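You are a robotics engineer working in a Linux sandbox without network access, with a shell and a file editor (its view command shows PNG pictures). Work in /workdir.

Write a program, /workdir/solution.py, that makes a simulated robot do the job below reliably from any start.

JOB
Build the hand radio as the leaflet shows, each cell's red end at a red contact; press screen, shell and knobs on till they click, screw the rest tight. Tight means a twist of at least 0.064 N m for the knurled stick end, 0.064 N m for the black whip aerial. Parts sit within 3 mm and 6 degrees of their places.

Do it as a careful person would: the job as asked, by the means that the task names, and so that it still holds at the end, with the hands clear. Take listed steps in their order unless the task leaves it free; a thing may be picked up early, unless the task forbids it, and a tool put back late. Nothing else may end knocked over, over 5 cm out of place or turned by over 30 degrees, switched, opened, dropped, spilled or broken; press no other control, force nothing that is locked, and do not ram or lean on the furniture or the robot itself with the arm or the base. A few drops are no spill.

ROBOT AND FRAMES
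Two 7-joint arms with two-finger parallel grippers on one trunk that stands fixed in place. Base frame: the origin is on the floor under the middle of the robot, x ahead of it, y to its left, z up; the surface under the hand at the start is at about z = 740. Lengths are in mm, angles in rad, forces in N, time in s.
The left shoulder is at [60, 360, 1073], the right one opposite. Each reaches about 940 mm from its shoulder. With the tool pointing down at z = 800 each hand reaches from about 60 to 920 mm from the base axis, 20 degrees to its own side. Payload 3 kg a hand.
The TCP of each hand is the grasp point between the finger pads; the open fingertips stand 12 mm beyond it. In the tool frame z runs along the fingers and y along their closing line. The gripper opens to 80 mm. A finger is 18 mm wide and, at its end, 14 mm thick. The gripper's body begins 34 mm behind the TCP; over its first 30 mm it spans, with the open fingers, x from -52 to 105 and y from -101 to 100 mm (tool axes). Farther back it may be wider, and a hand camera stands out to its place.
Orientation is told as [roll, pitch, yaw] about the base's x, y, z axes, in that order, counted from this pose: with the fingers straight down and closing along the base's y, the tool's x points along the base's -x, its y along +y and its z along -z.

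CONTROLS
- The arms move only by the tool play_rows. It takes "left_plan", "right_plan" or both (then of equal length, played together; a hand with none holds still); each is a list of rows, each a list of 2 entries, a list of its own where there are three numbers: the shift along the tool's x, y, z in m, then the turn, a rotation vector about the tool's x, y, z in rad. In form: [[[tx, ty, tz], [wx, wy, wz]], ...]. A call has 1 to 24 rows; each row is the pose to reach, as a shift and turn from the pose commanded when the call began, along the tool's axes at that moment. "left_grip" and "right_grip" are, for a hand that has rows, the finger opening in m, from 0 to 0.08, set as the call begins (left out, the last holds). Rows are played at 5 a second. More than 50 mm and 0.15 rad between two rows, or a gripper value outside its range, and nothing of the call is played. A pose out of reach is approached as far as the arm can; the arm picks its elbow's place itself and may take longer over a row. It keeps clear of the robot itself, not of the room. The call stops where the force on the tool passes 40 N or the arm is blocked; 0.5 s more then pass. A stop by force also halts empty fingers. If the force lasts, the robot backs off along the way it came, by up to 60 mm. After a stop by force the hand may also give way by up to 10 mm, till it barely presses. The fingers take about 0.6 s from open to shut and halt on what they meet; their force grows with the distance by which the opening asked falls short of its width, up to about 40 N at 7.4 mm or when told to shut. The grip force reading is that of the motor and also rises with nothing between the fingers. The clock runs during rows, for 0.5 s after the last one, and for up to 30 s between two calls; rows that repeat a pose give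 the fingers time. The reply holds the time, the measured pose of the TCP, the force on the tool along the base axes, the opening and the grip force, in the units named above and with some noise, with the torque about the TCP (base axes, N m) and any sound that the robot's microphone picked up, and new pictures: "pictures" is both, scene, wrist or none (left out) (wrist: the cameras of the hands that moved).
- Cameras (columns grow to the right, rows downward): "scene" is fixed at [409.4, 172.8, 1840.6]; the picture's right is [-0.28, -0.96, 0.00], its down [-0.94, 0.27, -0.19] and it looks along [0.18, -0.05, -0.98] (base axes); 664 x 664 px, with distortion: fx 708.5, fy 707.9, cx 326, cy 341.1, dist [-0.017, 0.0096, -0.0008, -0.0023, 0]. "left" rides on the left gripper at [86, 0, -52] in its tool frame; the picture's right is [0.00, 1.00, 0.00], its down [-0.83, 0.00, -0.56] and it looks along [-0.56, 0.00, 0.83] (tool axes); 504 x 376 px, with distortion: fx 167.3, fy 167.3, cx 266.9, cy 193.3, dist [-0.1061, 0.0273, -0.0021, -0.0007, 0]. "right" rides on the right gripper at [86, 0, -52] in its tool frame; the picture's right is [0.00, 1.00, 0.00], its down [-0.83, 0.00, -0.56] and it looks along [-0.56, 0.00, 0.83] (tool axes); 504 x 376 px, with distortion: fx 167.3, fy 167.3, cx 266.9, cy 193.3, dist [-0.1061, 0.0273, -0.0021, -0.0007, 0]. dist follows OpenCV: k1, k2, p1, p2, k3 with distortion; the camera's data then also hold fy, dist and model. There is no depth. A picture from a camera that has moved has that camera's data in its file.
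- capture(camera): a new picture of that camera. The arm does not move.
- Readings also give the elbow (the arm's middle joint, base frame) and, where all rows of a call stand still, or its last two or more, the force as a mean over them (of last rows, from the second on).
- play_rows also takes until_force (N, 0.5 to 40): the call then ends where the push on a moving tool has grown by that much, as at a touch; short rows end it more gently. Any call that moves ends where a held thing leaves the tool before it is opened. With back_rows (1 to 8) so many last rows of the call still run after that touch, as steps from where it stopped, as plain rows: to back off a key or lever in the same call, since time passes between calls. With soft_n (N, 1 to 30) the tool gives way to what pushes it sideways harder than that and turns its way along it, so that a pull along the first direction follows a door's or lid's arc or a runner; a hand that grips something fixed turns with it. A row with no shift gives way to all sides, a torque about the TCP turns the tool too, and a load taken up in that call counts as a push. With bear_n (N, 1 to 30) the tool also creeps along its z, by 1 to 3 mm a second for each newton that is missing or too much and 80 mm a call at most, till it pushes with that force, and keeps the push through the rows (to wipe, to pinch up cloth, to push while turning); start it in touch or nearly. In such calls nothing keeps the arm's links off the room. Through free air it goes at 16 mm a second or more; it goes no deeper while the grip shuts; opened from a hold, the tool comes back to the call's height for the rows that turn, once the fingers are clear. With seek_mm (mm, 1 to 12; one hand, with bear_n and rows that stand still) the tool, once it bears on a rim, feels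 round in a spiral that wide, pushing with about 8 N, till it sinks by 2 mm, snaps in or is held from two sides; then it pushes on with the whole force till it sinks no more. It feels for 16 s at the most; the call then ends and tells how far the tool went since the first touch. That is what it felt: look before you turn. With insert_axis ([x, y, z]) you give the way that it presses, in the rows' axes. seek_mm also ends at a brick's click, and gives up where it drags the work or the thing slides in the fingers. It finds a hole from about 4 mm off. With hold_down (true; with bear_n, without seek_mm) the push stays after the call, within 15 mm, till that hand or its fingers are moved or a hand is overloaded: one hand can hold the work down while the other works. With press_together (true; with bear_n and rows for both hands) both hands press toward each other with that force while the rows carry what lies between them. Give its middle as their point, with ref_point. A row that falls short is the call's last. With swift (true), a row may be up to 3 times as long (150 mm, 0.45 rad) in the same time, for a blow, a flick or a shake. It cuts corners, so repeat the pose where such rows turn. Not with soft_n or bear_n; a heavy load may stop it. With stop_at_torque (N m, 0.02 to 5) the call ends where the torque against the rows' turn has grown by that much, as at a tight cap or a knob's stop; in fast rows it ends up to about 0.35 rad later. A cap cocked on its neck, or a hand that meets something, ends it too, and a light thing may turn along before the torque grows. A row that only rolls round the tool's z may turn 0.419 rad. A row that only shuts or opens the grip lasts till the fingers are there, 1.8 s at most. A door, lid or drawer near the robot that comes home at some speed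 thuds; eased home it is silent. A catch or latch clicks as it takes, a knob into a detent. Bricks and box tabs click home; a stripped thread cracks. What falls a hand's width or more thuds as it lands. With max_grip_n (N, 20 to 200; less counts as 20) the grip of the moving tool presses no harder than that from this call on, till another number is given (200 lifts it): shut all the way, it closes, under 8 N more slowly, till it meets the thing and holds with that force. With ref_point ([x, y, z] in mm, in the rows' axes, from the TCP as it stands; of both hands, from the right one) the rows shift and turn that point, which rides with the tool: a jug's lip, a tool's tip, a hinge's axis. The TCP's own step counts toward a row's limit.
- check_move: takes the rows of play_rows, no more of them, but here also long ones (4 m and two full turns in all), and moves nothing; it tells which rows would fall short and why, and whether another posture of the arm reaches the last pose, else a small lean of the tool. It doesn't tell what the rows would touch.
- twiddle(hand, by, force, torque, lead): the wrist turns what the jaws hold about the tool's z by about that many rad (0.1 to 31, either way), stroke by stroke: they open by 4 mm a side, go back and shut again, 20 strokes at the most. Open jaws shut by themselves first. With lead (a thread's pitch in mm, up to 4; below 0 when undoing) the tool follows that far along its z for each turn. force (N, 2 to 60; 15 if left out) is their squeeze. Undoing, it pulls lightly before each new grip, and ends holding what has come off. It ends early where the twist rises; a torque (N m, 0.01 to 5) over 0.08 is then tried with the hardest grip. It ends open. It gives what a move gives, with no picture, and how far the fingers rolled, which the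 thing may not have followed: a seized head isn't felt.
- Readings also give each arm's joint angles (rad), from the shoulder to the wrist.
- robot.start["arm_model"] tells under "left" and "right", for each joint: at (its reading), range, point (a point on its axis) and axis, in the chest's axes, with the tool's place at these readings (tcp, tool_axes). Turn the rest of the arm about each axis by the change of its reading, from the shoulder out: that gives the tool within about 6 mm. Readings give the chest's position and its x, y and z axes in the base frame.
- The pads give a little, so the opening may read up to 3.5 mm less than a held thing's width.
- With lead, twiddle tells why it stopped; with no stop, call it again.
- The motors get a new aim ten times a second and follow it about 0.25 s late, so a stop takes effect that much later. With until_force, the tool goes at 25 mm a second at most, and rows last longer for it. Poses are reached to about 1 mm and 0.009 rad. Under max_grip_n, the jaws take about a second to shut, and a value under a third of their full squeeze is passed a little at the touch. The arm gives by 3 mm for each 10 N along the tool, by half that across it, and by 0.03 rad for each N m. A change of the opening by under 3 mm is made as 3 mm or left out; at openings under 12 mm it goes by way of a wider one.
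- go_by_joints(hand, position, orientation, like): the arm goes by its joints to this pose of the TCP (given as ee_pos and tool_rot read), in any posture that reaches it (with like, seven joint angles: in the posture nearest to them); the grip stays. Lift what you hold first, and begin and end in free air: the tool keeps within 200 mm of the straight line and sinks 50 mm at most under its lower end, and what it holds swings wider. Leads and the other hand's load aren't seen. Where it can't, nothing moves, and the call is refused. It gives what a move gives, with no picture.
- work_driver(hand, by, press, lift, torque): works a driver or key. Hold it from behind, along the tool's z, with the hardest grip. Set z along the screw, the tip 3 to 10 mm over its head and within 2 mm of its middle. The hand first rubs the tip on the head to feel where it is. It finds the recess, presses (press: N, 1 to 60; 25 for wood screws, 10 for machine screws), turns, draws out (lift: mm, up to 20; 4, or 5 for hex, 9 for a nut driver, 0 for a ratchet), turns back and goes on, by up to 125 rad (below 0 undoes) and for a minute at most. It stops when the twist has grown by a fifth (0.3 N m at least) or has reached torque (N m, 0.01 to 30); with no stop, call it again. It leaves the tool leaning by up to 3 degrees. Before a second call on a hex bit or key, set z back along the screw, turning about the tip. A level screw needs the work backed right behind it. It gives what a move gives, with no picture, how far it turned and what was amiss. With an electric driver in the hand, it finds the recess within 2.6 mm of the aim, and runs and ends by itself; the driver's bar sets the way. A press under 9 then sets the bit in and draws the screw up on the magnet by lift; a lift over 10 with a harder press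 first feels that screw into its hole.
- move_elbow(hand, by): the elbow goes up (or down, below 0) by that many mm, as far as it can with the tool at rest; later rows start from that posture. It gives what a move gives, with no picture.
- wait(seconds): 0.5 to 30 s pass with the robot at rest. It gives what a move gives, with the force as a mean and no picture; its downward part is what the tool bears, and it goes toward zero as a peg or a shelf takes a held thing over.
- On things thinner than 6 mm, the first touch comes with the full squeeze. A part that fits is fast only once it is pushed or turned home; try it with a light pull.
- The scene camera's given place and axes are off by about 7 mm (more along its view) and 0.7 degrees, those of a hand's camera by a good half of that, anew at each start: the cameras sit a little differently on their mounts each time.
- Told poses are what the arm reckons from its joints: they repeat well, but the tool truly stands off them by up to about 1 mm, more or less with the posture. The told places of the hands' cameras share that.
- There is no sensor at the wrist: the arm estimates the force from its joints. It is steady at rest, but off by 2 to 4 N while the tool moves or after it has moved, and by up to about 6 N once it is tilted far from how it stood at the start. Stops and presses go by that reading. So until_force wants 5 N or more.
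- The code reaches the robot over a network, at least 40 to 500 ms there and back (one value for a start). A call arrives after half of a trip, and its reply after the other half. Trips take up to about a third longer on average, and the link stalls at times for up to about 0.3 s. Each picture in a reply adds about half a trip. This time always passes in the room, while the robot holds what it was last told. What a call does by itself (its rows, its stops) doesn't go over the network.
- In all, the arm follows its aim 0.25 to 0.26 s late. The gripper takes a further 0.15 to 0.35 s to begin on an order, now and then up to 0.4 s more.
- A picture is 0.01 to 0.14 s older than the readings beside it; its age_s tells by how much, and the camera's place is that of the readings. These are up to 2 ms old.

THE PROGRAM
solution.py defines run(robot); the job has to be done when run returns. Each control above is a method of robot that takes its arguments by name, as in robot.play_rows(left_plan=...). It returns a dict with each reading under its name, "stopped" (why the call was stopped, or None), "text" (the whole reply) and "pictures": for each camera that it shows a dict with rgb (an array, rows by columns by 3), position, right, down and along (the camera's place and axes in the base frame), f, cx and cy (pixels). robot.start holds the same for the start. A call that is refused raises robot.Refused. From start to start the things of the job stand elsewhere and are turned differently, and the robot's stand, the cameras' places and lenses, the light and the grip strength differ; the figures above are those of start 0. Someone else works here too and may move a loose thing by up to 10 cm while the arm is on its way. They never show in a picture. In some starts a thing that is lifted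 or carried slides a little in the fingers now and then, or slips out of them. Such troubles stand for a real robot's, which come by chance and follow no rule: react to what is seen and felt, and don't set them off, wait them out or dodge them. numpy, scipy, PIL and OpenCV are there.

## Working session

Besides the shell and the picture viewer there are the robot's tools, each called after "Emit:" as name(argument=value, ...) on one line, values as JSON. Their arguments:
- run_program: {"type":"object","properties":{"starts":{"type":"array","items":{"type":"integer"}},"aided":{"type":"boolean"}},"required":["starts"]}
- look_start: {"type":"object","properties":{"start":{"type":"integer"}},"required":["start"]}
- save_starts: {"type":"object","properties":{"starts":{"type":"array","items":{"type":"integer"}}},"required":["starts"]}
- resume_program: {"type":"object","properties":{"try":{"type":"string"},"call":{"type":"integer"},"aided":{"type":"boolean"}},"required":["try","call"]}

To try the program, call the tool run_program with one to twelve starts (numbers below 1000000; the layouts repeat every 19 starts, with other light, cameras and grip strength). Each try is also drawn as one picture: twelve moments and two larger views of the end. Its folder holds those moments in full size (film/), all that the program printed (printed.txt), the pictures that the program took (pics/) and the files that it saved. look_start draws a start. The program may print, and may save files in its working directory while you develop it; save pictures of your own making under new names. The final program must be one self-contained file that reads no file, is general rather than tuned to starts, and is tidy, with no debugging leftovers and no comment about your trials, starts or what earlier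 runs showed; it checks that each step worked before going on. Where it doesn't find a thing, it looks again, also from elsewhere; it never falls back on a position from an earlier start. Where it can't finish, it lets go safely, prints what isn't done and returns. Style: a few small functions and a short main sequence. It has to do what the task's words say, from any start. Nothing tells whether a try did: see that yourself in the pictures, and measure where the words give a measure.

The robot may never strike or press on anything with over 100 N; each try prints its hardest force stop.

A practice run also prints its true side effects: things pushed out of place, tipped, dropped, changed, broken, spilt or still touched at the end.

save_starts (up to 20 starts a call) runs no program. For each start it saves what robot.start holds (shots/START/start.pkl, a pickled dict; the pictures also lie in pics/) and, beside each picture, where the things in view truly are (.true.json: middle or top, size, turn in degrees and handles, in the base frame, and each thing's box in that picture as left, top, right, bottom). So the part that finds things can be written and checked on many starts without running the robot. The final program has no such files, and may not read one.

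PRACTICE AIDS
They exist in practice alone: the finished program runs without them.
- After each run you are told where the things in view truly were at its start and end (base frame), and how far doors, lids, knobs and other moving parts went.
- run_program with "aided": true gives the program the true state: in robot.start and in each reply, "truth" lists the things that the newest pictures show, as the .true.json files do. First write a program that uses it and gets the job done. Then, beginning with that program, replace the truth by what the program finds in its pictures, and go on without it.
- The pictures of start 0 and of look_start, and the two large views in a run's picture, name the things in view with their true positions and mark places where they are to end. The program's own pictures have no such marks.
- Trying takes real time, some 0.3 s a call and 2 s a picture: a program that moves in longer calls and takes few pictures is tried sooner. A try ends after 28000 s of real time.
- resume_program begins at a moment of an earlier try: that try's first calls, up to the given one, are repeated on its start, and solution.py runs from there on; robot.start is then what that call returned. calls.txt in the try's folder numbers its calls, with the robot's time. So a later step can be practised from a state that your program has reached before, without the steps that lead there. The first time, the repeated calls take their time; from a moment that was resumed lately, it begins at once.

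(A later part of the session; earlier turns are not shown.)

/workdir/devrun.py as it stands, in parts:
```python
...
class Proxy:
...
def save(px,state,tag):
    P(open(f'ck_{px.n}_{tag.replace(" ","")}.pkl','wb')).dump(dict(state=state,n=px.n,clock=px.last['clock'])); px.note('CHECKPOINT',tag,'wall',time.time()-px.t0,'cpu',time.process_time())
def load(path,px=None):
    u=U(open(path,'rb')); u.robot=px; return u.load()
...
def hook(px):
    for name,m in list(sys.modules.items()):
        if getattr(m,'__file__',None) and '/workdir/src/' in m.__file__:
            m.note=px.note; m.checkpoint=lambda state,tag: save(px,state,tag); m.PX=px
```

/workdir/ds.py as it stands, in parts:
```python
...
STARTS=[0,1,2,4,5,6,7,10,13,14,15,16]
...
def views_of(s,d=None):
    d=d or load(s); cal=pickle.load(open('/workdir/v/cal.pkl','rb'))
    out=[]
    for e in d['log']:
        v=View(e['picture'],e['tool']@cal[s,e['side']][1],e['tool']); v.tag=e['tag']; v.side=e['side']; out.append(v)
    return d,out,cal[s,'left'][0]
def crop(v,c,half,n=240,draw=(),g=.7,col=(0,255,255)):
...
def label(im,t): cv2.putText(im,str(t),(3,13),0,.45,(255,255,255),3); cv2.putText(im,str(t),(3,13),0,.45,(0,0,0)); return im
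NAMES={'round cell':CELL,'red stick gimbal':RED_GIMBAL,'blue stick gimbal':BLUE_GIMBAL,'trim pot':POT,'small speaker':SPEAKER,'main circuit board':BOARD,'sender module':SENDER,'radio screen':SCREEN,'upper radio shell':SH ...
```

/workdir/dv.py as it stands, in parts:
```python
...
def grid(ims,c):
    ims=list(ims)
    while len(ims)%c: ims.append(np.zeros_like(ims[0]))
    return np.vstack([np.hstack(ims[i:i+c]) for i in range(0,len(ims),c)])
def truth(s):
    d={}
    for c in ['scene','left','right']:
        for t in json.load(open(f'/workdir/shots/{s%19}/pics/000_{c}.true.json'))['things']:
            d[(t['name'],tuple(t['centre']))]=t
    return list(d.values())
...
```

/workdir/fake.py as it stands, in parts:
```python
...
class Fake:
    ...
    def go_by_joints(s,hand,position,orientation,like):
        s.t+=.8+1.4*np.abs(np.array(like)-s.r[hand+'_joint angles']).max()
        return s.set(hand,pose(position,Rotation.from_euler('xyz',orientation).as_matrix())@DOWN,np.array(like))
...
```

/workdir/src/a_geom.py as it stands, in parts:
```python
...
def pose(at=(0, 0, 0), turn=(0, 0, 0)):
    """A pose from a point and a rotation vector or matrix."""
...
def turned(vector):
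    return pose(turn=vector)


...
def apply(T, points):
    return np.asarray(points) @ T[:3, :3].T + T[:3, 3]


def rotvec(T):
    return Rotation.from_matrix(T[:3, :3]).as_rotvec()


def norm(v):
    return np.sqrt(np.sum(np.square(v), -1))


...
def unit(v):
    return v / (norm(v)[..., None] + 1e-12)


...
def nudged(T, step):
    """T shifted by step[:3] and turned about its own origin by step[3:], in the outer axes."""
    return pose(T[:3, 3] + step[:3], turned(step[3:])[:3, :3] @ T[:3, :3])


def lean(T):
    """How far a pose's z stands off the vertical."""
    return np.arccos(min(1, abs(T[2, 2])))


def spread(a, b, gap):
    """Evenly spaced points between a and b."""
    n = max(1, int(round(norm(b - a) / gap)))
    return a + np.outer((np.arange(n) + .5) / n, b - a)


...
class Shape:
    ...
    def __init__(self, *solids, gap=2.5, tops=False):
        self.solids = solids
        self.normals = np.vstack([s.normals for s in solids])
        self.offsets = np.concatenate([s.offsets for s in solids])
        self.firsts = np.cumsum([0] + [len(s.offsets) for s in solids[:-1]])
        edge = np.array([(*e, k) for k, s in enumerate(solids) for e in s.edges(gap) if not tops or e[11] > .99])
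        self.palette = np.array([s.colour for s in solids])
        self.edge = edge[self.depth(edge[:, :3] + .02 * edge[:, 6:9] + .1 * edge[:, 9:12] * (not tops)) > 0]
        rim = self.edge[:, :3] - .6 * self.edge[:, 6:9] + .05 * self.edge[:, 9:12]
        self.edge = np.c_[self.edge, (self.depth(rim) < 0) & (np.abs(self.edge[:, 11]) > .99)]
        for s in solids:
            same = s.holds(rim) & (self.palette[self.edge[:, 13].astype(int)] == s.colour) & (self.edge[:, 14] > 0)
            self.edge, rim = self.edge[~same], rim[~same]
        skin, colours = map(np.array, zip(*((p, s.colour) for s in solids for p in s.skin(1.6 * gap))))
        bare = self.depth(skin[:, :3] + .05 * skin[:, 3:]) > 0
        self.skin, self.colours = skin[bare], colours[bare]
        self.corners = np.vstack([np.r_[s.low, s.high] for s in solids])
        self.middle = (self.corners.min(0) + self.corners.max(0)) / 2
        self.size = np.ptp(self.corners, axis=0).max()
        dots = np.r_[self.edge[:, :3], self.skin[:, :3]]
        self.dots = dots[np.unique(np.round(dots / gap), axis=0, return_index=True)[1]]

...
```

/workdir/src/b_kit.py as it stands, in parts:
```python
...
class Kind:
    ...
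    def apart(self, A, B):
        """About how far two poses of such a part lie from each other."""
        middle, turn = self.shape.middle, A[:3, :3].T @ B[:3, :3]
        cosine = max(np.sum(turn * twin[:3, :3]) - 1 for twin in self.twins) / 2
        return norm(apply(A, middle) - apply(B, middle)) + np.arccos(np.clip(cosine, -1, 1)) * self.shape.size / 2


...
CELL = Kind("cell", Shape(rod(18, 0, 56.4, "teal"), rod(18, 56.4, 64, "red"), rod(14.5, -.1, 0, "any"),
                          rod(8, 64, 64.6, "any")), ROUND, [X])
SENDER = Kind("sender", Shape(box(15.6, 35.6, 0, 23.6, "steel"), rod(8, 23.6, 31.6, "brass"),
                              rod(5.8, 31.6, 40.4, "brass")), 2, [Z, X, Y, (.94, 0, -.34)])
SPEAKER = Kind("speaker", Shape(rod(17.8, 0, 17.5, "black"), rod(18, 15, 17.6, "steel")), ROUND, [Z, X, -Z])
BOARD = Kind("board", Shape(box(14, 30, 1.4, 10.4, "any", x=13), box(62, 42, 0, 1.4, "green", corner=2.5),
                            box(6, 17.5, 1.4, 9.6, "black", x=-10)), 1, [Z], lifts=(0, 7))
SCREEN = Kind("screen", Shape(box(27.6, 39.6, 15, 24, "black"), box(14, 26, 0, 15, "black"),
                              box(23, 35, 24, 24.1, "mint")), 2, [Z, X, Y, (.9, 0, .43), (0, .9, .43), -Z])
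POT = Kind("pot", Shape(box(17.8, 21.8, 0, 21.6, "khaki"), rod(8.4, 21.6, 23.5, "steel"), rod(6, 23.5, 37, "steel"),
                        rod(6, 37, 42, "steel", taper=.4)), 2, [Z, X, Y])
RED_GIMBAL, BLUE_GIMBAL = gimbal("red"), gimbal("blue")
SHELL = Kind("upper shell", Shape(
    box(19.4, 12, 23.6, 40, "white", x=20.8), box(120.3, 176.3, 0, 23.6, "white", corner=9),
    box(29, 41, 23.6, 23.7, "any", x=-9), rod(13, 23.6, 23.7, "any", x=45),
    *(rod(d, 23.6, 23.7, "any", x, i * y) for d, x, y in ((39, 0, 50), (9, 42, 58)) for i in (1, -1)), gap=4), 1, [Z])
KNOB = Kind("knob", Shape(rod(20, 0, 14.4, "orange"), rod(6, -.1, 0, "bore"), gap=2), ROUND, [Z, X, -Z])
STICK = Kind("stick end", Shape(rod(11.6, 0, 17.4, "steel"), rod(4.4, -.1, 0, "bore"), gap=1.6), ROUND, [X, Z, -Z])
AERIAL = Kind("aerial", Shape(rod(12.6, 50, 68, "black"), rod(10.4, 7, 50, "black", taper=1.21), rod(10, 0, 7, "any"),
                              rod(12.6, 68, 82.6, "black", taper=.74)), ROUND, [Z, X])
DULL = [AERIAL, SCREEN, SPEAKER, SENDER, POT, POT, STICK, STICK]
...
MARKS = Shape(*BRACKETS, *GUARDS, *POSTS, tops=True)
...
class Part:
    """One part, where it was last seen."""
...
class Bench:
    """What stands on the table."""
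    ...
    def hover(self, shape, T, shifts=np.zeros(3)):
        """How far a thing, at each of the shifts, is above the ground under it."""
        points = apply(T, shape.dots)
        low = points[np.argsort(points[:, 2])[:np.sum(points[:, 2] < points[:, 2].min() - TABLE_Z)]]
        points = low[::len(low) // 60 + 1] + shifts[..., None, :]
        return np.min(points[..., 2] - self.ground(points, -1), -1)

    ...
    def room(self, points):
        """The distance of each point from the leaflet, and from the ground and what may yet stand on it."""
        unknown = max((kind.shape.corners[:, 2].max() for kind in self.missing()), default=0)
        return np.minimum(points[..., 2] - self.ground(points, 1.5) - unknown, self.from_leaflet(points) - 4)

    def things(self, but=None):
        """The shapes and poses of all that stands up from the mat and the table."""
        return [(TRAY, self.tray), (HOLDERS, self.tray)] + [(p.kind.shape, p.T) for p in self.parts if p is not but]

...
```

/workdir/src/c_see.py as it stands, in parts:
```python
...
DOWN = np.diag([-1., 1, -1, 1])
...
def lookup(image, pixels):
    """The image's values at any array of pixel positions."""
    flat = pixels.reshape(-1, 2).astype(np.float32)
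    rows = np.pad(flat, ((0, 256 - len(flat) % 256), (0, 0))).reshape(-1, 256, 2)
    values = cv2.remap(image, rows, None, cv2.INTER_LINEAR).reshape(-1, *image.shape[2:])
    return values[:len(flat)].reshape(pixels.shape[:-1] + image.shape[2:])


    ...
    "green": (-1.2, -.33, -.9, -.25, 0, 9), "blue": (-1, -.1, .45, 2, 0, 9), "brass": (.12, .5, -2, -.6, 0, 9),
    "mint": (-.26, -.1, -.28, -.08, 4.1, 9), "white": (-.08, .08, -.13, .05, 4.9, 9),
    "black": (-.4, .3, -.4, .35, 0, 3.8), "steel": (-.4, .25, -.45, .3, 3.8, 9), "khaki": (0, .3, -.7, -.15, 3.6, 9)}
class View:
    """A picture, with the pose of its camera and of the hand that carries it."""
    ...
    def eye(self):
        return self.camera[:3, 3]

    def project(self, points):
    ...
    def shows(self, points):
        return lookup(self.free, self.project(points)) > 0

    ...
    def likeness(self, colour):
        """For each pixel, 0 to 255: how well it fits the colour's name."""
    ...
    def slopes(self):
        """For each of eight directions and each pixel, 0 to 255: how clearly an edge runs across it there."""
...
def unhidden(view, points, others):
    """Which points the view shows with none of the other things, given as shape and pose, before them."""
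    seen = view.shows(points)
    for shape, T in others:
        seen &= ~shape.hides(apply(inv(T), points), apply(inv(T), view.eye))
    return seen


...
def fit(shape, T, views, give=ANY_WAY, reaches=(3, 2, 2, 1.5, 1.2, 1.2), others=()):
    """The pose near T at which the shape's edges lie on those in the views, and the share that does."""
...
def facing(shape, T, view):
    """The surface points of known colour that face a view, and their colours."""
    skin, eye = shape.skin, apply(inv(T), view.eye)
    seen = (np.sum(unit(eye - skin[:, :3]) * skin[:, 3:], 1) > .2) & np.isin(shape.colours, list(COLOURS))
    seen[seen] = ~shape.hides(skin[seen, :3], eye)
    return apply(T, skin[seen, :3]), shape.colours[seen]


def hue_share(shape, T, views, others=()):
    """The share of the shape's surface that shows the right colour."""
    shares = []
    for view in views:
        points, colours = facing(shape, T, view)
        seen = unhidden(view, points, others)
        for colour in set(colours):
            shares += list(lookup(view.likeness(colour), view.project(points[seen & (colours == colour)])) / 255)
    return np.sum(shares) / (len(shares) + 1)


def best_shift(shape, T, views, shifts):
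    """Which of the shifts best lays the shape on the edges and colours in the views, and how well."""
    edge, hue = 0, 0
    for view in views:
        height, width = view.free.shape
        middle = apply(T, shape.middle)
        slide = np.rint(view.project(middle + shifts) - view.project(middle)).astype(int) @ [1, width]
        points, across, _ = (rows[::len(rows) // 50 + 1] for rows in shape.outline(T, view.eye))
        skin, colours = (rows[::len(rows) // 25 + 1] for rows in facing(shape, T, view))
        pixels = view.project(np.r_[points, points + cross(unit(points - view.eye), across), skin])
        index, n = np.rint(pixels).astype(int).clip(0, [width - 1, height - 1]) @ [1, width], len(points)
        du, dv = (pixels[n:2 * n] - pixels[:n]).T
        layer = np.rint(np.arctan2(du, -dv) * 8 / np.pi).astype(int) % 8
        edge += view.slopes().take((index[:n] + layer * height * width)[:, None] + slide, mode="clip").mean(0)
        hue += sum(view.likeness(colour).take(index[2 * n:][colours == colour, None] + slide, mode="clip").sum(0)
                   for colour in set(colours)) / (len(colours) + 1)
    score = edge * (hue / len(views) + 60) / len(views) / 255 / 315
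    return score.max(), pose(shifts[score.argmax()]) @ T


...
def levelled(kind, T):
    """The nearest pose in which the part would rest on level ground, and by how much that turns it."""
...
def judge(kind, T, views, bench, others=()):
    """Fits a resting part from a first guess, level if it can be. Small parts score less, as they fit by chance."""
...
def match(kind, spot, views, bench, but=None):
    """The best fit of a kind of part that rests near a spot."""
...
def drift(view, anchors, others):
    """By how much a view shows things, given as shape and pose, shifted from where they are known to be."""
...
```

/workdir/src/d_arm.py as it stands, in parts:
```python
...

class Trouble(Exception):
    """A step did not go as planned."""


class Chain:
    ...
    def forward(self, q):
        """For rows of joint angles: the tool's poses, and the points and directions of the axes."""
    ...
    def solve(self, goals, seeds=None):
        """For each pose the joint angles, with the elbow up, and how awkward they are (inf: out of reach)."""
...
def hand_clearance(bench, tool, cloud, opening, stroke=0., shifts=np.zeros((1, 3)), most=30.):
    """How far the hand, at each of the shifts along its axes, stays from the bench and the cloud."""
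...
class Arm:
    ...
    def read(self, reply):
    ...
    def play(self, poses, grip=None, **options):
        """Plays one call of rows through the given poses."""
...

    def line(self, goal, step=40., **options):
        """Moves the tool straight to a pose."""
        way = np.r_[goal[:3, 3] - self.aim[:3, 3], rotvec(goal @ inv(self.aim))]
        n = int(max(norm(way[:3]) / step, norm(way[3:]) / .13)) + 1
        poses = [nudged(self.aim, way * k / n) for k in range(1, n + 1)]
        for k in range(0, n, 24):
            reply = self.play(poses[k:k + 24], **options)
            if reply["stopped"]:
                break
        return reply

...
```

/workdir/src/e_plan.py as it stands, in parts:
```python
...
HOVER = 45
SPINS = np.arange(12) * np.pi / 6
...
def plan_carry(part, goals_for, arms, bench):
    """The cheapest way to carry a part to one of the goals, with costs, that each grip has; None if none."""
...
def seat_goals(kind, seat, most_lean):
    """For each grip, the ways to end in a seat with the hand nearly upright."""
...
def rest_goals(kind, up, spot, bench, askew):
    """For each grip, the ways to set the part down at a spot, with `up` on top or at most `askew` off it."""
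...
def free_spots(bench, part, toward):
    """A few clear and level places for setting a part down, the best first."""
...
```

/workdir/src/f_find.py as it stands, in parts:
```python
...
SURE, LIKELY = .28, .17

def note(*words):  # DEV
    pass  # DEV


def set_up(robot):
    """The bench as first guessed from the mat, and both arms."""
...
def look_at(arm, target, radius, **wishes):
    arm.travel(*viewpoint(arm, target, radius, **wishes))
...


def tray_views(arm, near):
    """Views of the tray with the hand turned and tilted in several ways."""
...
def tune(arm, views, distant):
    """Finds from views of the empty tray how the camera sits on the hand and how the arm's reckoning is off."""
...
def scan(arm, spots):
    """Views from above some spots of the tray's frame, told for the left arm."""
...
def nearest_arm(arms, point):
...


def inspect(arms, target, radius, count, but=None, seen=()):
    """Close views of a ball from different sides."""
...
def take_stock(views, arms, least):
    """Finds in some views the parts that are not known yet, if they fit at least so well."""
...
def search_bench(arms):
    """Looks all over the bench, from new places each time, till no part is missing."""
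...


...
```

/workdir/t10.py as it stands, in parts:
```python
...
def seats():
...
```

View /workdir/v/a.png

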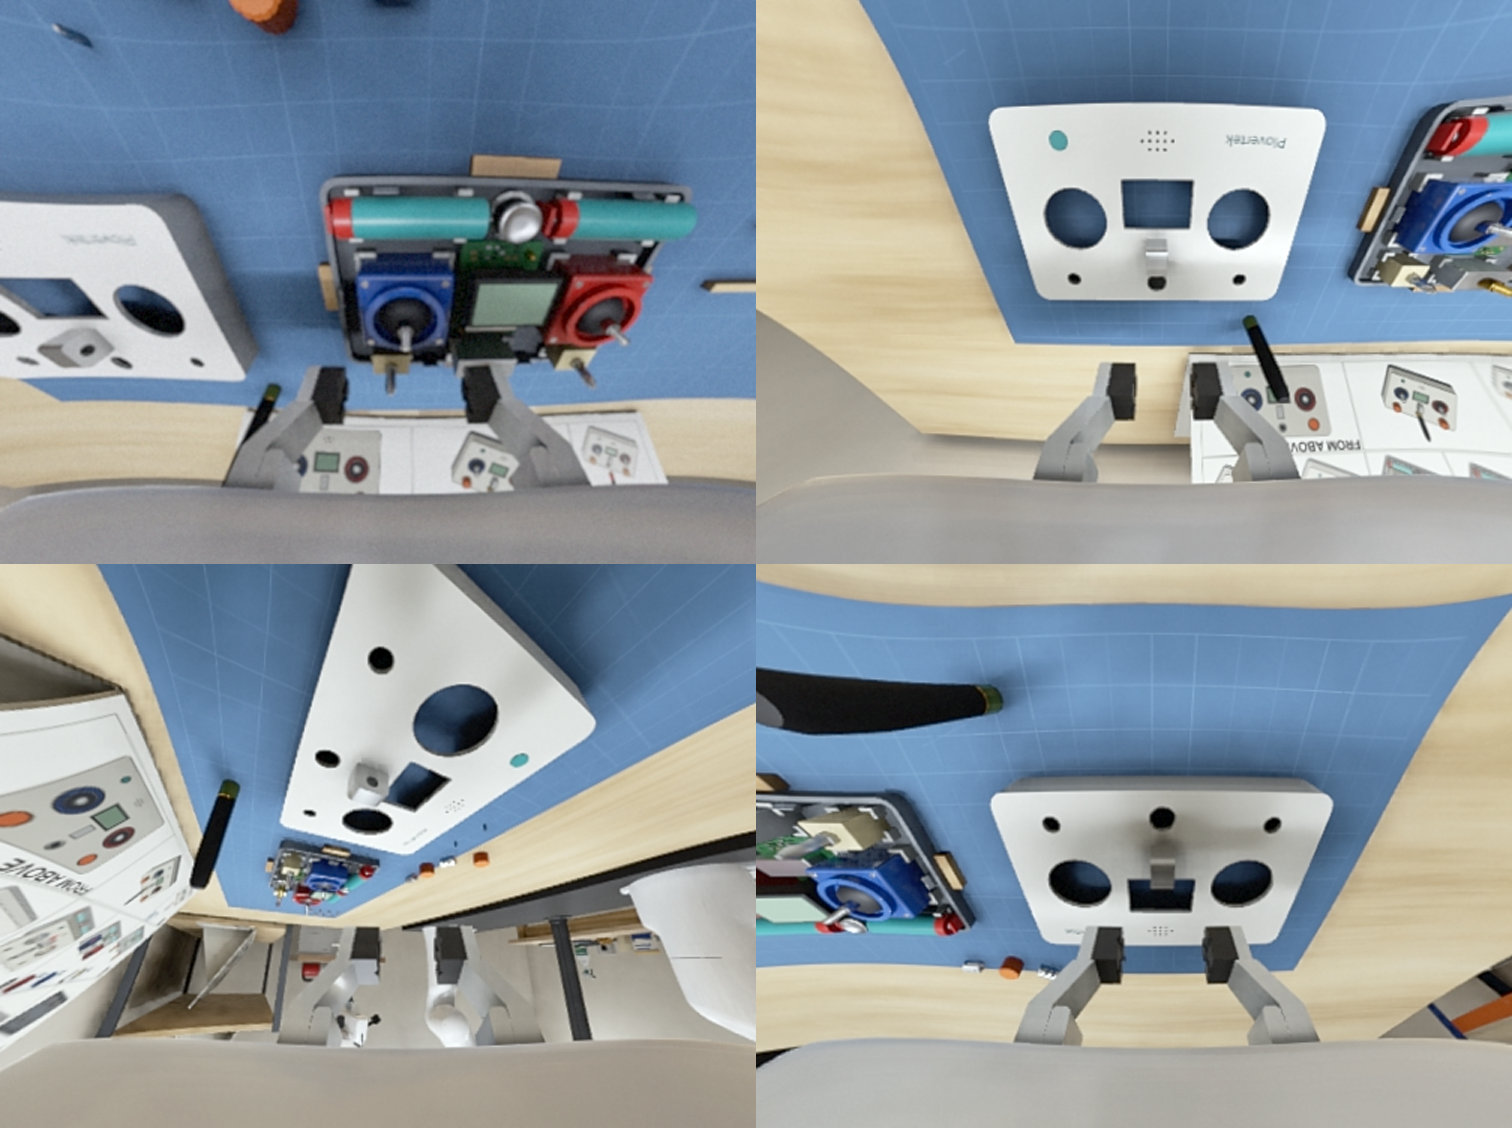

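```bash
cd /workdir && python - <<'E'
from dv import truth
import collections
R=collections.defaultdict(list)
for s in range(19):
    for t in truth(s):
        if t['name'] in('round cell',): 
            if min(t['tilt']%90,90-t['tilt']%90)>-1 and t['foot_top_z'][1]-t['foot_top_z'][0]>23: R[t['name']].append((s,t['foot_top_z']))
        elif t['tilt']>2 and not (t['name'].startswith('knurled') and abs(t['tilt']-90)<3): R[t['name']].append((s,t['tilt']))
for k,v in R.items(): print(k,v)
E
cat dims.py | head -5; python - <<'E'
import pickle
s=pickle.load(open('/workdir/shots/0/start.pkl','rb')); print(s['arm_model']['left']['range']); print(s['text'][-400:])
E
```

```text
sender module [(0, 110), (1, 21), (9, 16), (10, 22), (14, 90)]
red stick gimbal [(1, 12), (5, 12), (10, 16), (14, 16), (17, 14)]
orange trim knob [(1, 86), (13, 39), (15, 86)]
radio screen [(2, 90), (5, 65), (6, 65), (13, 65)]
round cell [(3, [739.0, 773.0]), (4, [738.0, 769.0]), (6, [737.0, 771.0]), (7, [736.0, 762.0]), (12, [736.0, 762.0]), (13, [737.0, 777.0]), (14, [737.0, 761.0]), (15, [737.0, 770.0]), (17, [739.0, 772.0]), (18, [736.0, 771.0]), (18, [736.0, 762.0])]
blue stick gimbal [(4, 17), (13, 17)]
trim pot [(4, 90), (5, 90), (7, 90), (10, 90), (12, 90), (16, 90)]
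knurled stick end [(6, 87), (13, 80)]
from ds import *
def poly(d,n,z0,z1): a=np.arange(n)*2*np.pi/n; return Solid(np.c_[np.cos(a),np.sin(a)]*d/2,z0,z1,'x')
M={
'sender module':(dict(a=16,b=36,h=24,d1=8.5,h1=32,d2=6,h2=41),lambda a,b,h,d1,h1,d2,h2:[box(a,b,0,h,0),rod(d1,h,h1,0),rod(d2,h1,h2,0)]),
'radio screen':(dict(a=28,b=40,h=16,H=24,fa=13,fb=22,ga=23,gb=35),lambda a,b,h,H,fa,fb,ga,gb:[box(a,b,h,H,0),box(fa,fb,0,h,0),box(ga,gb,H,H+.05,0)]),
[[-2.86234, 2.86234], [-1.72788, 1.72788], [-2.86234, 2.86234], [0.10472, 3.03687], [-2.86234, 2.86234], [-0.57596, 3.12414], [-3.64774, 2.07694]]
.2]
right_ee_pos: [480.3, -70.5, 998.3]
right_tool_rot: [0.0, 0.0, 0.0]
right_contact_force: [0.0, 0.0, 0.0]
right_torque: [0.0, 0.0, 0.0]
right_gripper_width: 80.0
right_finger_force: 0.0
right_joint angles: [0.49, -0.021, 0.113, 2.295, 0.003, 0.867, 0.6]
right_elbow: [122.1, -316.1, 1391.0]
chest position: [0.1, -0.2, 1073.1]
chest axes: [[1.0, 0.0004, 0.0], [-0.0004, 1.0, 0.0], [0.0, 0.0, 1.0]]
```

```bash
cd /workdir && python - <<'E'
p='/workdir/src/d_arm.py'; s=open(p).read()
a=s.index('    def line(self')
s=s[:a]+'''    def follow(self, poses, **options):
        for k in range(0, len(poses), 24):
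            reply = self.play(poses[k:k + 24], **options)
            if reply["stopped"]:
                break
        return reply

    def line(self, goal, step=25., **options):
        """Moves the tool straight to a pose."""
        way = np.r_[goal[:3, 3] - self.aim[:3, 3], rotvec(goal @ inv(self.aim))]
        n = int(max(norm(way[:3]) / step, norm(way[3:]) / .13)) + 1
        return self.follow([nudged(self.aim, way * k / n) for k in range(1, n + 1)], **options)

    def look(self, **options):
        picture = self.play([self.aim], pictures="wrist", **options)["pictures"][self.side]
        return View(picture, self.tool @ self.mount, self.tool, self.opening)

    def jump(self, goal, joints):
        told = self.bias @ goal @ DOWN
        reply = self.read(self.robot.go_by_joints(
            hand=self.side, position=told[:3, 3].tolist(), like=joints.tolist(),
            orientation=Rotation.from_matrix(told[:3, :3]).as_euler("xyz").tolist()))
        self.aim = self.tool if reply["stopped"] else goal

    def relax(self):
        """Commands the pose that the tool has, so that it pushes no more."""
        self.jump(self.tool, self.joints)

    def clearance(self, tool, cloud, joints):
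        """How far the arm's links stay from the bench and the cloud."""
        points = self.chain.forward(joints[None])[1][0]
        links = np.r_[spread(points[3], points[4], 60), points[4:5], apply(tool, [-207 * Z, -150 * Z])]
        return min(self.bench.room(links).min(), norm(links[:, None] - cloud[::8]).min()) - 68

    def margins(self, path, cloud):
        """How far the arm, the hand and its load stay from all else, for rows of joint angles."""
        tree, gaps = cKDTree(cloud), []
        for q, tool in zip(path, self.chain.forward(path)[0]):
            gap = min(self.clearance(tool, cloud, q), hand_clearance(self.bench, tool, cloud, self.opening)[0])
            if self.held:
                dots = self.held.kind.shape.dots
                load = apply(tool @ self.hold, dots[::len(dots) // 200 + 1])
                gap = min(gap, self.bench.room(load).min(), tree.query(load, distance_upper_bound=40)[0].min() - 3)
            gaps.append(gap)
        return np.array(gaps)

    def route(self, goal, joints):
        """The poses of a clear way to a goal, over higher ground where the direct way is tight."""
        cloud, best = self.bench.cloud(self.held), None
        for rise, back in ((0, 0), (105, 0), (140, 30), (190, 90), (240, 180)):
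            stops = [self.joints]
            for T, q in ((self.tool, self.joints), (goal, joints)) if rise else ():
                via = nudged(T, np.r_[-back * unit(T[:3, 3] - self.chain.points[0])[:2],
                                      max(0, self.bench.tray[2, 3] + rise - T[2, 3]), 0, 0, 0])
                stops.append(self.chain.solve(via, q)[0][0] if norm(via[:3, 3] - T[:3, 3]) > 1 else q)
            path = np.vstack([np.linspace(a, b, 40) for a, b in zip(stops, stops[1:] + [joints])])
            tools = self.chain.forward(path)[0]
            turns = Rotation.from_matrix(tools[:, :3, :3])
            rows = np.r_[0, np.cumsum(np.maximum(norm(np.diff(tools[:, :3, 3], axis=0)) / 42,
                                                 (turns[1:] * turns[:-1].inv()).magnitude() / .13))]
            path = np.transpose([np.interp(np.linspace(0, rows[-1], 3 * int(rows[-1]) + 7), rows, q) for q in path.T])
            gaps = self.margins(path, cloud)
            spare = np.min(gaps - np.minimum(18, np.linspace(gaps[0], gaps[-1], len(gaps)) - 3))
            if best is None or spare > best[0] + 2:
                best = spare, path
            if spare > 0:
                break
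        note("route", rise, best[0], len(best[1]) // 3) if best[0] < 0 else 0  # DEV
        return [*self.chain.forward(best[1][2:-1:3])[0], goal]

    def travel(self, goal, joints=None):
        """Goes to a pose through free air."""
        if goal is not self.home:
            self.other.park()
        joints = self.chain.solve(goal)[0][0] if joints is None else joints
        stopped = self.follow(self.route(goal, joints))["stopped"]
        note("posture", self.side, self.joints - joints) if np.abs(self.joints - joints).max() > .5 else 0  # DEV
        if goal is self.home:
            self.jump(goal, joints)
        elif stopped or norm(self.tool[:3, 3] - goal[:3, 3]) > 4 or norm(rotvec(goal @ inv(self.tool))) > .03:
            raise Trouble(f"the {self.side} arm did not get to where it was sent")

    def park(self):
        if norm(self.tool[:3, 3] - self.home[:3, 3]) > 20:
            self.travel(self.home)
'''
s=s.replace('''class Trouble(Exception):''','''def note(*words):  # DEV
    pass  # DEV


class Trouble(Exception):''')
open(p,'w').write(s)
p='/workdir/src/f_find.py'; s=open(p).read()
s=s.replace('''def note(*words):  # DEV
    pass  # DEV


''','')
open(p,'w').write(s)

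# hue: weakest colour counts more
p='/workdir/src/c_see.py'; s=open(p).read()
a=s.index('def hue_share'); b=s.index('def best_shift')
s=s[:a]+'''def hue_share(shape, T, views, others=()):
    """How much of the shape's surface shows the right colour; each of its colours has a say."""
    shares = {}
    for view in views:
        points, colours = facing(shape, T, view)
        seen = unhidden(view, points, others)
        for colour in set(colours[seen]):
            pixels = view.project(points[seen & (colours == colour)])
            shares.setdefault(colour, []).extend(lookup(view.likeness(colour), pixels) / 255)
    if not shares:
        return 0
    return np.exp(np.average([np.log(np.mean(share) + .01) for share in shares.values()],
                             weights=[len(share) ** .5 for share in shares.values()]))


'''+s[b:]
open(p,'w').write(s)
E
cat > t5.py <<'E'
from ds import *
import time
mode=sys.argv[1]; rng=np.random.default_rng(0); ims=[]; res={}; T0={}; neg={}
for s in STARTS[int(sys.argv[2])::2]:
    d,vs,tray=views_of(s); B=Bench(tray); line=''
    for i,t in enumerate(d['truth']):
        K=NAMES[t['name']]; c=np.array(t['centre']); V=[v for v in vs if v.tag==i][:2] if mode=='close' else [v for v in vs if v.tag in('survey','tray')]
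        t0=time.process_time()
        p=match(K,c+np.r_[rng.uniform(-6,6,2),0],V,B); sc,T=p.score,p.T
        T0.setdefault(K.name,[]).append(time.process_time()-t0)
        tilt=np.degrees(np.arccos(np.clip(T[2,2],-1,1))); err=apply(T,K.shape.middle)-c
        res.setdefault(K.name,[]).append(sc)
        if K in DULL:
            for k in set(DULL)-{K}: neg.setdefault(k.name,[]).append((round(float(match(k,c,V,B).score/sc),2),K.name))
        if norm(err)>2 or (K is not CELL and abs(tilt-t['tilt'])>4) or sc<.28:
            print(s,K.name,round(sc,2),err,round(tilt),t['tilt'])
            V=sorted([v for v in V if v.shows(c)],key=lambda v:norm(v.eye-c))
            ims+=[label(crop(v,c,K.shape.size*.8,170,[(K.shape,T)]),f'{s} {sc:.2f}') for v in V[:2]]
for k in res: print(k,np.sort(res[k])[[0,len(res[k])//2]],'t',np.mean(T0[k]).round(2),sorted(neg.get(k,[]))[-2:])
if ims: cv2.imwrite(f'v/a{sys.argv[2]}.png',grid(ims[:72],8))
E
export OMP_NUM_THREADS=1; (python t5.py close 0 > v/o0 2>&1 &  python t5.py close 1 > v/o1 2>&1; wait); cat v/o0 v/o1
```

```text
/workdir/src/c_see.py:270: RuntimeWarning: Mean of empty slice.
  edge += view.slopes().take((index[:n] + layer * height * width)[:, None] + slide, mode="clip").mean(0)
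numpy/_core/_methods.py:136: RuntimeWarning: invalid value encountered in divide
  ret = um.true_divide(
/workdir/t5.py:14: RuntimeWarning: divide by zero encountered in scalar divide
  for k in set(DULL)-{K}: neg.setdefault(k.name,[]).append((round(float(match(k,c,V,B).score/sc),2),K.name))
2 screen 0.26 [ 0.5  -0.28  0.35] 90 90
2 aerial 0.66 [-2.85 -1.    0.76] 0 0
5 cell 0.27 [-0.92  0.56 -0.77] 90 9
7 aerial 0.59 [-3.03  0.39  0.88] 0 0
13 blue gimbal 0.21 [ 1.14 -0.5  -0.25] 19 17
13 screen 0.24 [ 0.21 -0.37 -0.56] 64 65
13 aerial 0 [ 4.38 -5.29 10.28] 0 0
15 aerial 0.51 [-4.59  0.63  0.78] 0 0
cell [0.27 0.47] t 0.24 []
red gimbal [0.43 0.52] t 0.5 []
pot [0.53 0.6 ] t 0.49 [(0.71, 'stick end'), (inf, 'aerial')]
blue gimbal [0.21 0.51] t 0.43 []
speaker [0.38 0.45] t 0.09 [(0.66, 'screen'), (inf, 'aerial')]
board [0.46 0.62] t 0.35 []
sender [0.41 0.48] t 0.65 [(0.44, 'stick end'), (inf, 'aerial')]
screen [0.24 0.56] t 0.38 [(0.36, 'aerial'), (inf, 'aerial')]
upper shell [0.55 0.67] t 0.18 []
knob [0.3  0.39] t 0.17 []
stick end [0.33 0.37] t 0.25 [(0.69, 'sender'), (inf, 'aerial')]
aerial [0.   0.51] t 0.18 [(0.61, 'screen'), (0.76, 'stick end')]
/workdir/src/c_see.py:270: RuntimeWarning: Mean of empty slice.
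  edge += view.slopes().take((index[:n] + layer * height * width)[:, None] + slide, mode="clip").mean(0)
numpy/_core/_methods.py:136: RuntimeWarning: invalid value encountered in divide
  ret = um.true_divide(
/workdir/t5.py:14: RuntimeWarning: divide by zero encountered in scalar divide
  for k in set(DULL)-{K}: neg.setdefault(k.name,[]).append((round(float(match(k,c,V,B).score/sc),2),K.name))
1 knob 0.52 [-0.13 -0.38 -0.04] 90 86
4 stick end 0.27 [-0.96 -0.47 -0.81] 90 90
4 aerial 0 [-4.91  0.96  9.73] 0 0
6 screen 0.21 [ 0.46  0.69 -0.21] 64 65
6 aerial 0.46 [ 27.21   4.84 -34.49] 90 0
10 aerial 0.34 [-2.73 -0.18  0.33] 0 0
14 red gimbal 0.02 [-13.78   0.67  -3.69] 112 16
14 aerial 0.6 [-2.99  0.49  1.42] 0 0
16 aerial 0.52 [-4.11  0.38 -0.46] 0 0
cell [0.32 0.48] t 0.25 []
red gimbal [0.02 0.42] t 0.4 []
pot [0.43 0.57] t 0.52 [(0.71, 'stick end'), (inf, 'aerial')]
blue gimbal [0.29 0.39] t 0.41 []
speaker [0.36 0.44] t 0.12 [(0.66, 'screen'), (inf, 'aerial')]
board [0.53 0.57] t 0.33 []
sender [0.33 0.44] t 0.61 [(0.33, 'stick end'), (inf, 'aerial')]
screen [0.21 0.59] t 0.42 [(0.4, 'aerial'), (inf, 'aerial')]
upper shell [0.62 0.68] t 0.17 []
knob [0.3  0.47] t 0.16 []
stick end [0.27 0.39] t 0.25 [(0.84, 'speaker'), (inf, 'aerial')]
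aerial [0.   0.47] t 0.17 [(0.64, 'stick end'), (1.2, 'screen')]
```

View /workdir/v/a0.png

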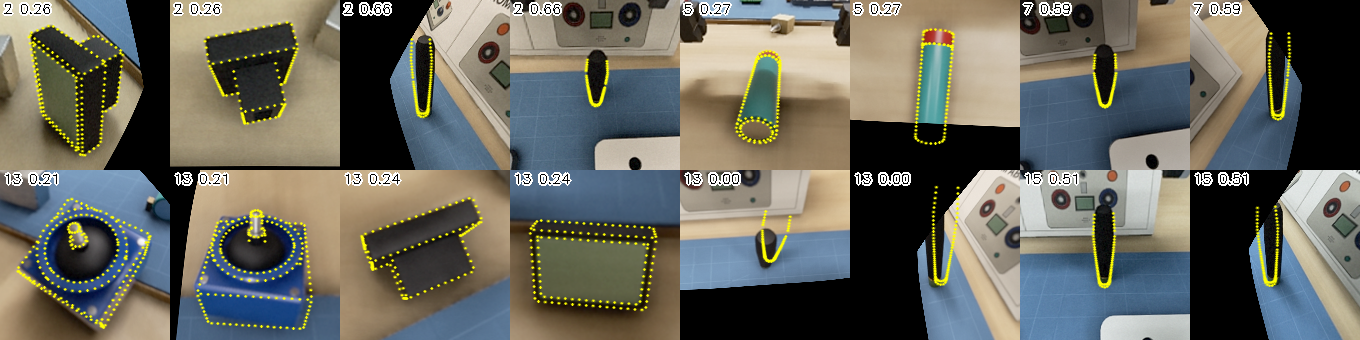

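View /workdir/v/a1.png

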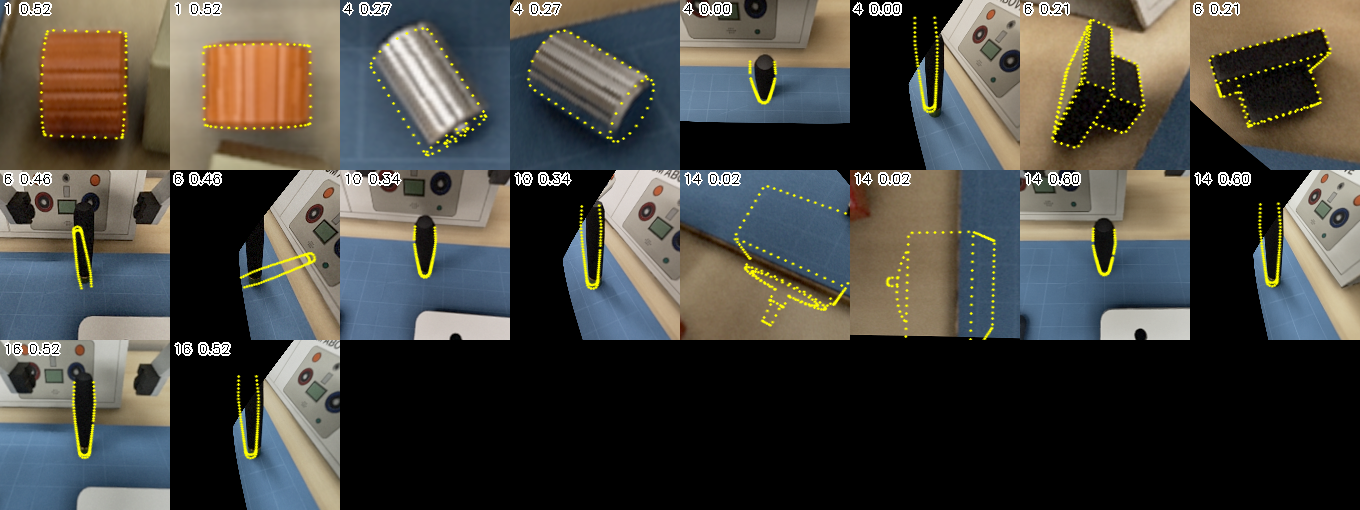

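```bash
cd /workdir && python - <<'E'
p='/workdir/src/a_geom.py'; s=open(p).read()
s=s.replace("rim = self.edge[:, :3] - .6 * self.edge[:, 6:9] + .05 * self.edge[:, 9:12]","rim = self.edge[:, :3] - .6 * self.edge[:, 6:9] * [1, 1, 0] + .05 * self.edge[:, 9:12]")
open(p,'w').write(s)
p='/workdir/src/c_see.py'; s=open(p).read()
s=s.replace("""        edge += view.slopes().take((index[:n] + layer * height * width)[:, None] + slide, mode="clip").mean(0)
""","""        edge += view.slopes().take((index[:n] + layer * height * width)[:, None] + slide, mode="clip").sum(0) / (n + 1)
""")
open(p,'w').write(s)
E
cat > t13.py <<'E'
from ds import *
for s in (2,5,6,13,0,1):
    d,vs,tray=views_of(s); B=Bench(tray)
    for i,t in enumerate(d['truth']):
        K=NAMES[t['name']]
        if K is not SCREEN: continue
        V=[v for v in vs if v.tag==i]; p=match(K,np.array(t['centre']),V,B)
        print(s,p.score,fit(K.shape,p.T,V)[1],hue_share(K.shape,p.T,V))
        for v in V:
            P,C=facing(K.shape,p.T,v)
            for c in set(C):
                r,g,b=np.log(v.colours(P[C==c])+10).T; print('  ',c,(C==c).sum(),np.median([r-g,b-g,(r+g+b)/3],1),end='')
            print()
E
OMP_NUM_THREADS=1 python t13.py
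```

```text
2 0.2782995481515567 0.5601423261470745 0.3384947726733726
   black 69 [-0.   -0.03  3.02]
   mint 69 [-0.05 -0.43  3.99]   black 84 [ 0.04 -0.15  3.03]
   black 105 [ 0.01 -0.07  2.84]
5 0.3977976161453455 0.5777681322123485 0.6469161248941917
   mint 60 [-0.02 -0.28  4.66]   black 56 [ 0.04 -0.13  3.88]
   mint 54 [-0.11 -0.3   4.28]   black 30 [-0.02 -0.3   3.29]
   black 94 [ 0.14 -0.1   2.98]
6 0.18730117227513318 0.44320778372731673 0.2409171070028034
   black 46 [ 0.12 -0.03  2.85]
   mint 15 [ 0.18 -0.38  3.56]   black 64 [ 0.11 -0.07  3.15]
   mint 63 [ 0.01 -0.42  4.31]   black 62 [ 0.09 -0.2   3.27]
13 0.2099531721033528 0.42722509074546233 0.3401197279583198
   black 44 [ 0.06 -0.01  3.57]
   mint 63 [-0.04 -0.38  4.18]   black 50 [ 0.03 -0.36  3.39]
   mint 69 [ 0.03 -0.28  4.89]   black 94 [ 0.06 -0.19  3.86]
0 0.5034988544775972 0.6064266223434756 0.8002765201200649
   mint 63 [-0.26 -0.15  4.65]   black 50 [-0.23 -0.07  3.64]
   mint 60 [-0.24 -0.14  4.79]   black 48 [-0.07  0.05  3.87]
   mint 69 [-0.22 -0.12  4.73]   black 62 [-0.09  0.01  3.04]
1 0.59887514581984 0.7000872423505324 0.8108512261823808
   mint 54 [-0.25 -0.18  4.57]   black 30 [-0.19 -0.13  3.95]
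   mint 69 [-0.18 -0.14  5.02]   black 80 [ 0.06 -0.14  3.14]
   mint 64 [-0.23 -0.19  4.54]   black 48 [-0.12 -0.17  3.79]
```

```bash
cd /workdir && sed -i 's/"mint": (-.26, -.1, -.28, -.08, 4.1, 9)/"mint": (-.26, .02, -.42, -.08, 3.9, 9)/' src/c_see.py && cat > src/g_job.py <<'E'
from f_find import *  # DEV


# ---------------------------------------------------------------- handling parts

def checkpoint(state, tag):  # DEV
    pass  # DEV


class Seat:
    """A part's place in the radio, how far above it the way in begins, and the push that takes the part home."""

    def __init__(self, kind, at, depth, push, turn=(0, 0, 0)):
        self.kind, self.T, self.depth, self.push, self.part = kind, pose(at, turn), depth, push, None


def radio_seats():
    return [*(Seat(CELL, (-44, y + 32.3, 16.5), 14, 15, X * np.pi / 2) for y in (48.5, -48.5)),
            Seat(SENDER, (45, 0, 4.7), 8, 8), Seat(SPEAKER, (-43, 0, 4.7), 6.5, 8), Seat(BOARD, (1.5, 0, 9), 8, 8),
            Seat(SCREEN, (-8.6, 0, 10.6), 10, 25), *(Seat(POT, (42, y, 4.7), 7.5, 8) for y in (58, -58)),
            Seat(RED_GIMBAL, (0, 50, 5), 8.5, 8), Seat(BLUE_GIMBAL, (0, -50, 5), 8.5, 8),
            Seat(SHELL, (0, 0, 11.9), 25, 30), *(Seat(KNOB, (42, y, 36), 12, 25) for y in (58, -58)),
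            *(Seat(STICK, (0, y, 43), 10, 5) for y in (50, -50)), Seat(AERIAL, (45, 0, 36), 10, 5)]


def neighbours(bench, part, point):
    return [(shape, T) for shape, T in bench.things(part) if norm(apply(T, shape.middle) - point) < 70 + shape.size / 2]


def hollowness(part, views, end):
    """How much darker than its rim the middle of one end of a round part shows."""
    shape, found = part.kind.shape, []
    centre, normal = apply(part.T, Z * shape.middle[2] * (1 + end)), part.T[:3, 2] * end
    ring = np.c_[np.cos(SPINS), np.sin(SPINS), 0 * SPINS] @ part.T[:3, :3].T
    for view in views:
        if unit(view.eye - centre) @ normal > .45 and view.shows(centre):
            middle, rim = (np.log(view.colours(centre + ring * r).mean(1) + 10) for r in (.8, shape.corners[:, 0].max() * .72))
            found.append(np.median(rim) - np.mean(middle))
    return np.array(found)


def locate(part, arms):
    """Measures a loose part from close by; if it is gone, finds it or its like again."""
    bench, kind = arms[0].bench, part.kind
    if kind is STICK and lean(part.T) > 1 and part.score > 0:
        arm = nearest_arm(arms, part.middle)
        views = [look_at(arm, part.middle, 16, near=80, but=part, along=unit(part.T[:3, 2] * end - .6 * Z)) for end in (1, -1)]
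    else:
        views = inspect(arms, part.middle, kind.shape.size / 2 + 6, 2, but=part)
    found = judge(kind, part.T, views, bench, neighbours(bench, part, part.middle))
    if found.score < 1.3 * SURE:
        found = max(found, match(kind, part.middle, views, bench, part), key=lambda p: p.score)
    note("locate", kind.name, found.score, found.middle, kind.apart(found.T, part.T), lean(found.T))  # DEV
    if found.score > LIKELY + .03:
        part.T, part.score = found.T, found.score
        if kind in (STICK, KNOB):
            a, b = hollowness(part, views, -1), hollowness(part, views, 1)
            note("bore", a, b)  # DEV
            import pickle  # DEV
            pickle.dump((part.T, [(v.picture, v.camera, v.tool, v.opening) for v in views]), open(f"bore_{kind.name[0]}{PX.n}.pkl", "wb"))  # DEV
            if lean(part.T) > .6 and len(a) and len(b) and b.max() > a.max() or lean(part.T) < .6 and part.T[2, 2] < 0:
                part.T = part.T @ pose(2 * kind.shape.middle * Z, X * np.pi)
        return part
    bench.parts.remove(part)
    take_stock(views + inspect(arms, part.middle, 110, 2), arms, SURE)
    search_bench(arms)
    raise Trouble(f"the {kind.name} was not where it had been")


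def settle(arm, goal):
    """Goes the last bit to a pose, and makes up for what the arm stops short."""
    arm.line(goal)
    arm.line(goal @ inv(arm.tool) @ arm.aim)
    note("settle", (inv(goal) @ arm.tool)[:3, 3], rotvec(inv(goal) @ arm.tool) * 1000)  # DEV


def pick_up(part, plan):
    arm, bench = plan.arm, plan.arm.bench
    cloud, goal = bench.cloud(part), part.T @ inv(plan.hold)
    note("plan", part.kind.name, arm.side, plan.cost, inv(plan.hold)[:3, 3], lean(goal), lean(plan.goal @ inv(plan.hold)), lean(plan.goal))  # DEV
    stroke = next((s for s in (22, 16, 11, 8) if hand_clearance(bench, goal, cloud, plan.width, s)[0] > 1.5), 6)
    arm.travel(pose(Z * HOVER) @ goal)
    view = arm.look(grip=plan.width + stroke)
    shift, share = drift(view, [(part.kind.shape, part.T)], neighbours(bench, part, part.middle))
    note("pick", part.kind.name, arm.side, "stroke", stroke, "drift", shift, share)  # DEV
    if share < .3:
        raise Trouble(f"the {part.kind.name} is not under the hand")
    part.T = pose(shift) @ part.T
    goal = pose(shift) @ goal
    if arm.line(goal, until_force=8)["stopped"]:
        note("stopped", (inv(goal) @ arm.tool)[:3, 3])  # DEV
    note("at grip", (inv(goal) @ arm.tool)[:3, 3], rotvec(inv(goal) @ arm.tool) * 1000)  # DEV
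    before = arm.tool
    view = arm.look(grip=0, max_grip_n=45)
    hold = inv(before) @ part.T
    hold[1, 3] = plan.hold[1, 3]
    hold[:3, :3] = plan.hold[:3, :3]
    arm.held, arm.hold = part, hold
    note("gripped", arm.opening, "of", plan.width, in_hand(arm, view))  # DEV
    arm.line(pose(Z * HOVER) @ arm.aim)


def in_hand(arm, view):
    shape = arm.held.kind.shape
    T, share = fit(shape, arm.held.T, [view], np.array([2, 2, 2, .03, .03, .03]))
    A, B = (apply(inv(arm.tool) @ P, shape.middle) for P in (T, arm.held.T))
    return A - B, ((arm.tool[:3, :3].T @ rotvec(T @ inv(arm.held.T))) * 1000).round(), round(float(share), 2)


def aim_at(arm, seat, goal):
    """Hovers over a seat; gives the tool's pose with the part in it, as seen from there."""
    bench = arm.bench
    arm.travel(pose(Z * HOVER) @ goal @ inv(arm.hold))
    view = arm.look()
    seated, load = [(p.kind.shape, p.T) for p in bench.parts if p.seated], [(arm.held.kind.shape, arm.held.T)]
    if any(shape is SHELL.shape for shape, _ in seated):
        shift, share = drift(view, seated, load)
    else:
        shift, share = drift(view, [(MARKS, bench.tray)], seated + load)
    note("aim", shift, share, "in hand", in_hand(arm, view))  # DEV
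    return pose(shift) @ goal @ inv(arm.hold)


def let_go(arm, width):
    arm.held = None
    arm.play([arm.aim], grip=width + 5)
    arm.relax()
    arm.line(pose(Z * HOVER) @ arm.aim)


def state(arm, home, tag, reply):  # DEV
    note(tag, (arm.tool - home)[:3, 3], arm.force, "w", arm.opening, str(reply["stopped"])[29:90], [w for w in reply["text"].split("\n") if not w.startswith(("left", "right", "ch", "cl", "stopped"))])  # DEV


def insert(arm, seat, home):
    settle(arm, pose(Z * (seat.depth + 3)) @ home)
    state(arm, home, "down", arm.line(pose(-Z * (seat.depth + 6)) @ arm.aim, step=2, until_force=6))
    if arm.tool[2, 3] - home[2, 3] > 2.5:
        state(arm, home, "seek", arm.play([arm.aim], bear_n=seat.push, seek_mm=3))
        arm.relax()
    state(arm, home, "push", arm.play([arm.aim] * 6, bear_n=seat.push))
    if seat.kind in (SHELL, KNOB):
        state(arm, home, "push", arm.play([arm.aim] * 12, bear_n=30))
    if seat.kind in (STICK, AERIAL):
        arm.relax()
        for k in range(5):
            reply = arm.read(arm.robot.twiddle(hand=arm.side, by=7, lead=.7, torque=.09))
            state(arm, home, "twiddle", reply)
            note("torque", reply[arm.side + "_torque"], reply["stopped"])
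            if reply["stopped"]:
                break
        arm.relax()


def set_down(part, plan):
    arm = plan.arm
    home = plan.goal @ inv(arm.hold)
    arm.travel(pose(Z * HOVER) @ home)
    note("in hand", in_hand(arm, arm.look()))  # DEV
    arm.line(pose(Z * 6) @ home)
    state(arm, home, "set", arm.line(pose(-Z) @ home, step=2, until_force=5))
    let_go(arm, plan.width + 4)
    part.T = levelled(part.kind, part.T)[0]
    part.T[2, 3] -= arm.bench.hover(part.kind.shape, part.T)


def plan_rest(part, arms):
    """A plan to set a part down where it is easier to take: upright if that can be, else as it lies."""
    bench, kind = arms[0].bench, part.kind
    ups = [(unit(part.T[2, :3] * [1, 1, 0]), 0)] if kind is CELL else [(Z, .27 * (lean(part.T) > .6)), (part.T[2, :3], 0)]
    for (up, askew), spot in itertools.product(ups, free_spots(bench, part, np.array([480, 0, 0]))):
        plan = plan_carry(part, rest_goals(kind, up, spot, bench, askew), arms, bench)
        if plan:
            return plan
    raise Trouble(f"there is no way to take the {kind.name}")


def fit_part(seat, arms):
    bench = arms[0].bench
    goal = bench.tray @ seat.T
    part = min((p for p in bench.parts if p.kind is seat.kind and not p.seated), key=lambda p: norm(p.middle - goal[:3, 3]))
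    for _ in range(4):
        if part.score == 0:  # DEV
            locate(part, arms)  # DEV
            part.kind is STICK and locate(part, arms)  # DEV
        else:  # DEV
            locate(part, arms)
        plan = plan_carry(part, seat_goals(seat.kind, goal, .02 if seat.kind in (STICK, AERIAL, KNOB) else .2), arms, bench)
        if plan:
            break
        plan = plan_rest(part, arms)
        pick_up(part, plan)
        set_down(part, plan)
    else:
        raise Trouble("no plan")
    pick_up(part, plan)
    home = aim_at(plan.arm, seat, plan.goal)
    checkpoint((arms, SEATS, plan.arm, seat, home, plan.width), "hover" + seat.kind.name)  # DEV
    insert(plan.arm, seat, home)
    let_go(plan.arm, plan.width)
    plan.arm.look()
    part.T, part.seated, seat.part = goal, True, part
E
cat > quick.py <<'E'
import os
import g_job as m
from g_job import *
from ds import NAMES
from dv import truth
START=int(os.getcwd().split('start')[1].split('_')[0])
def quick_bearings(px):
    bench,arms=set_up(px)
    for t in truth(START):
        K=NAMES.get(t['name'])
        if K is None: continue
        R=turned(Z*np.radians(t['yaw']+90*(K is not CELL)))@(turned(Y*np.pi/2) if K is CELL or t['tilt']>50 else np.eye(4))
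        bench.parts.append(Part(K,pose(t['centre'])@R@pose(-K.shape.middle),0))
    for arm in arms: tune(arm,tray_views(arm,130),scan(arm,[(-200,100),(-80,190)]))
    return arms
E
cat > solution.py <<'E'
import sys,traceback
def run(robot):
    sys.path[:0]=['/workdir','/workdir/src']
    import devrun, g_job as m, quick
    px=devrun.Proxy(robot); devrun.hook(px)
    todo={0:[8,13],2:[9,14],4:[8,13],6:[9,14],16:[8,13],3:[2,15],7:[2,15],8:[6,11],15:[6,11,7,12],13:[6,11,7,12],9:[10],11:[6,10,11]}[quick.START]
    try:
        arms=quick.quick_bearings(px); m.SEATS=seats=m.radio_seats()
        for i in todo:
            seat=seats[i]
            for k in range(3):
                if seat.part: break
                try: m.fit_part(seat,arms); devrun.save(px,(arms,seats),'done'+seat.kind.name)
                except m.Trouble as e:
                    px.note('TROUBLE',e)
                    if any(a.held for a in arms): return
    except Exception: px.note(traceback.format_exc())
E
```

```text
(no output)
```

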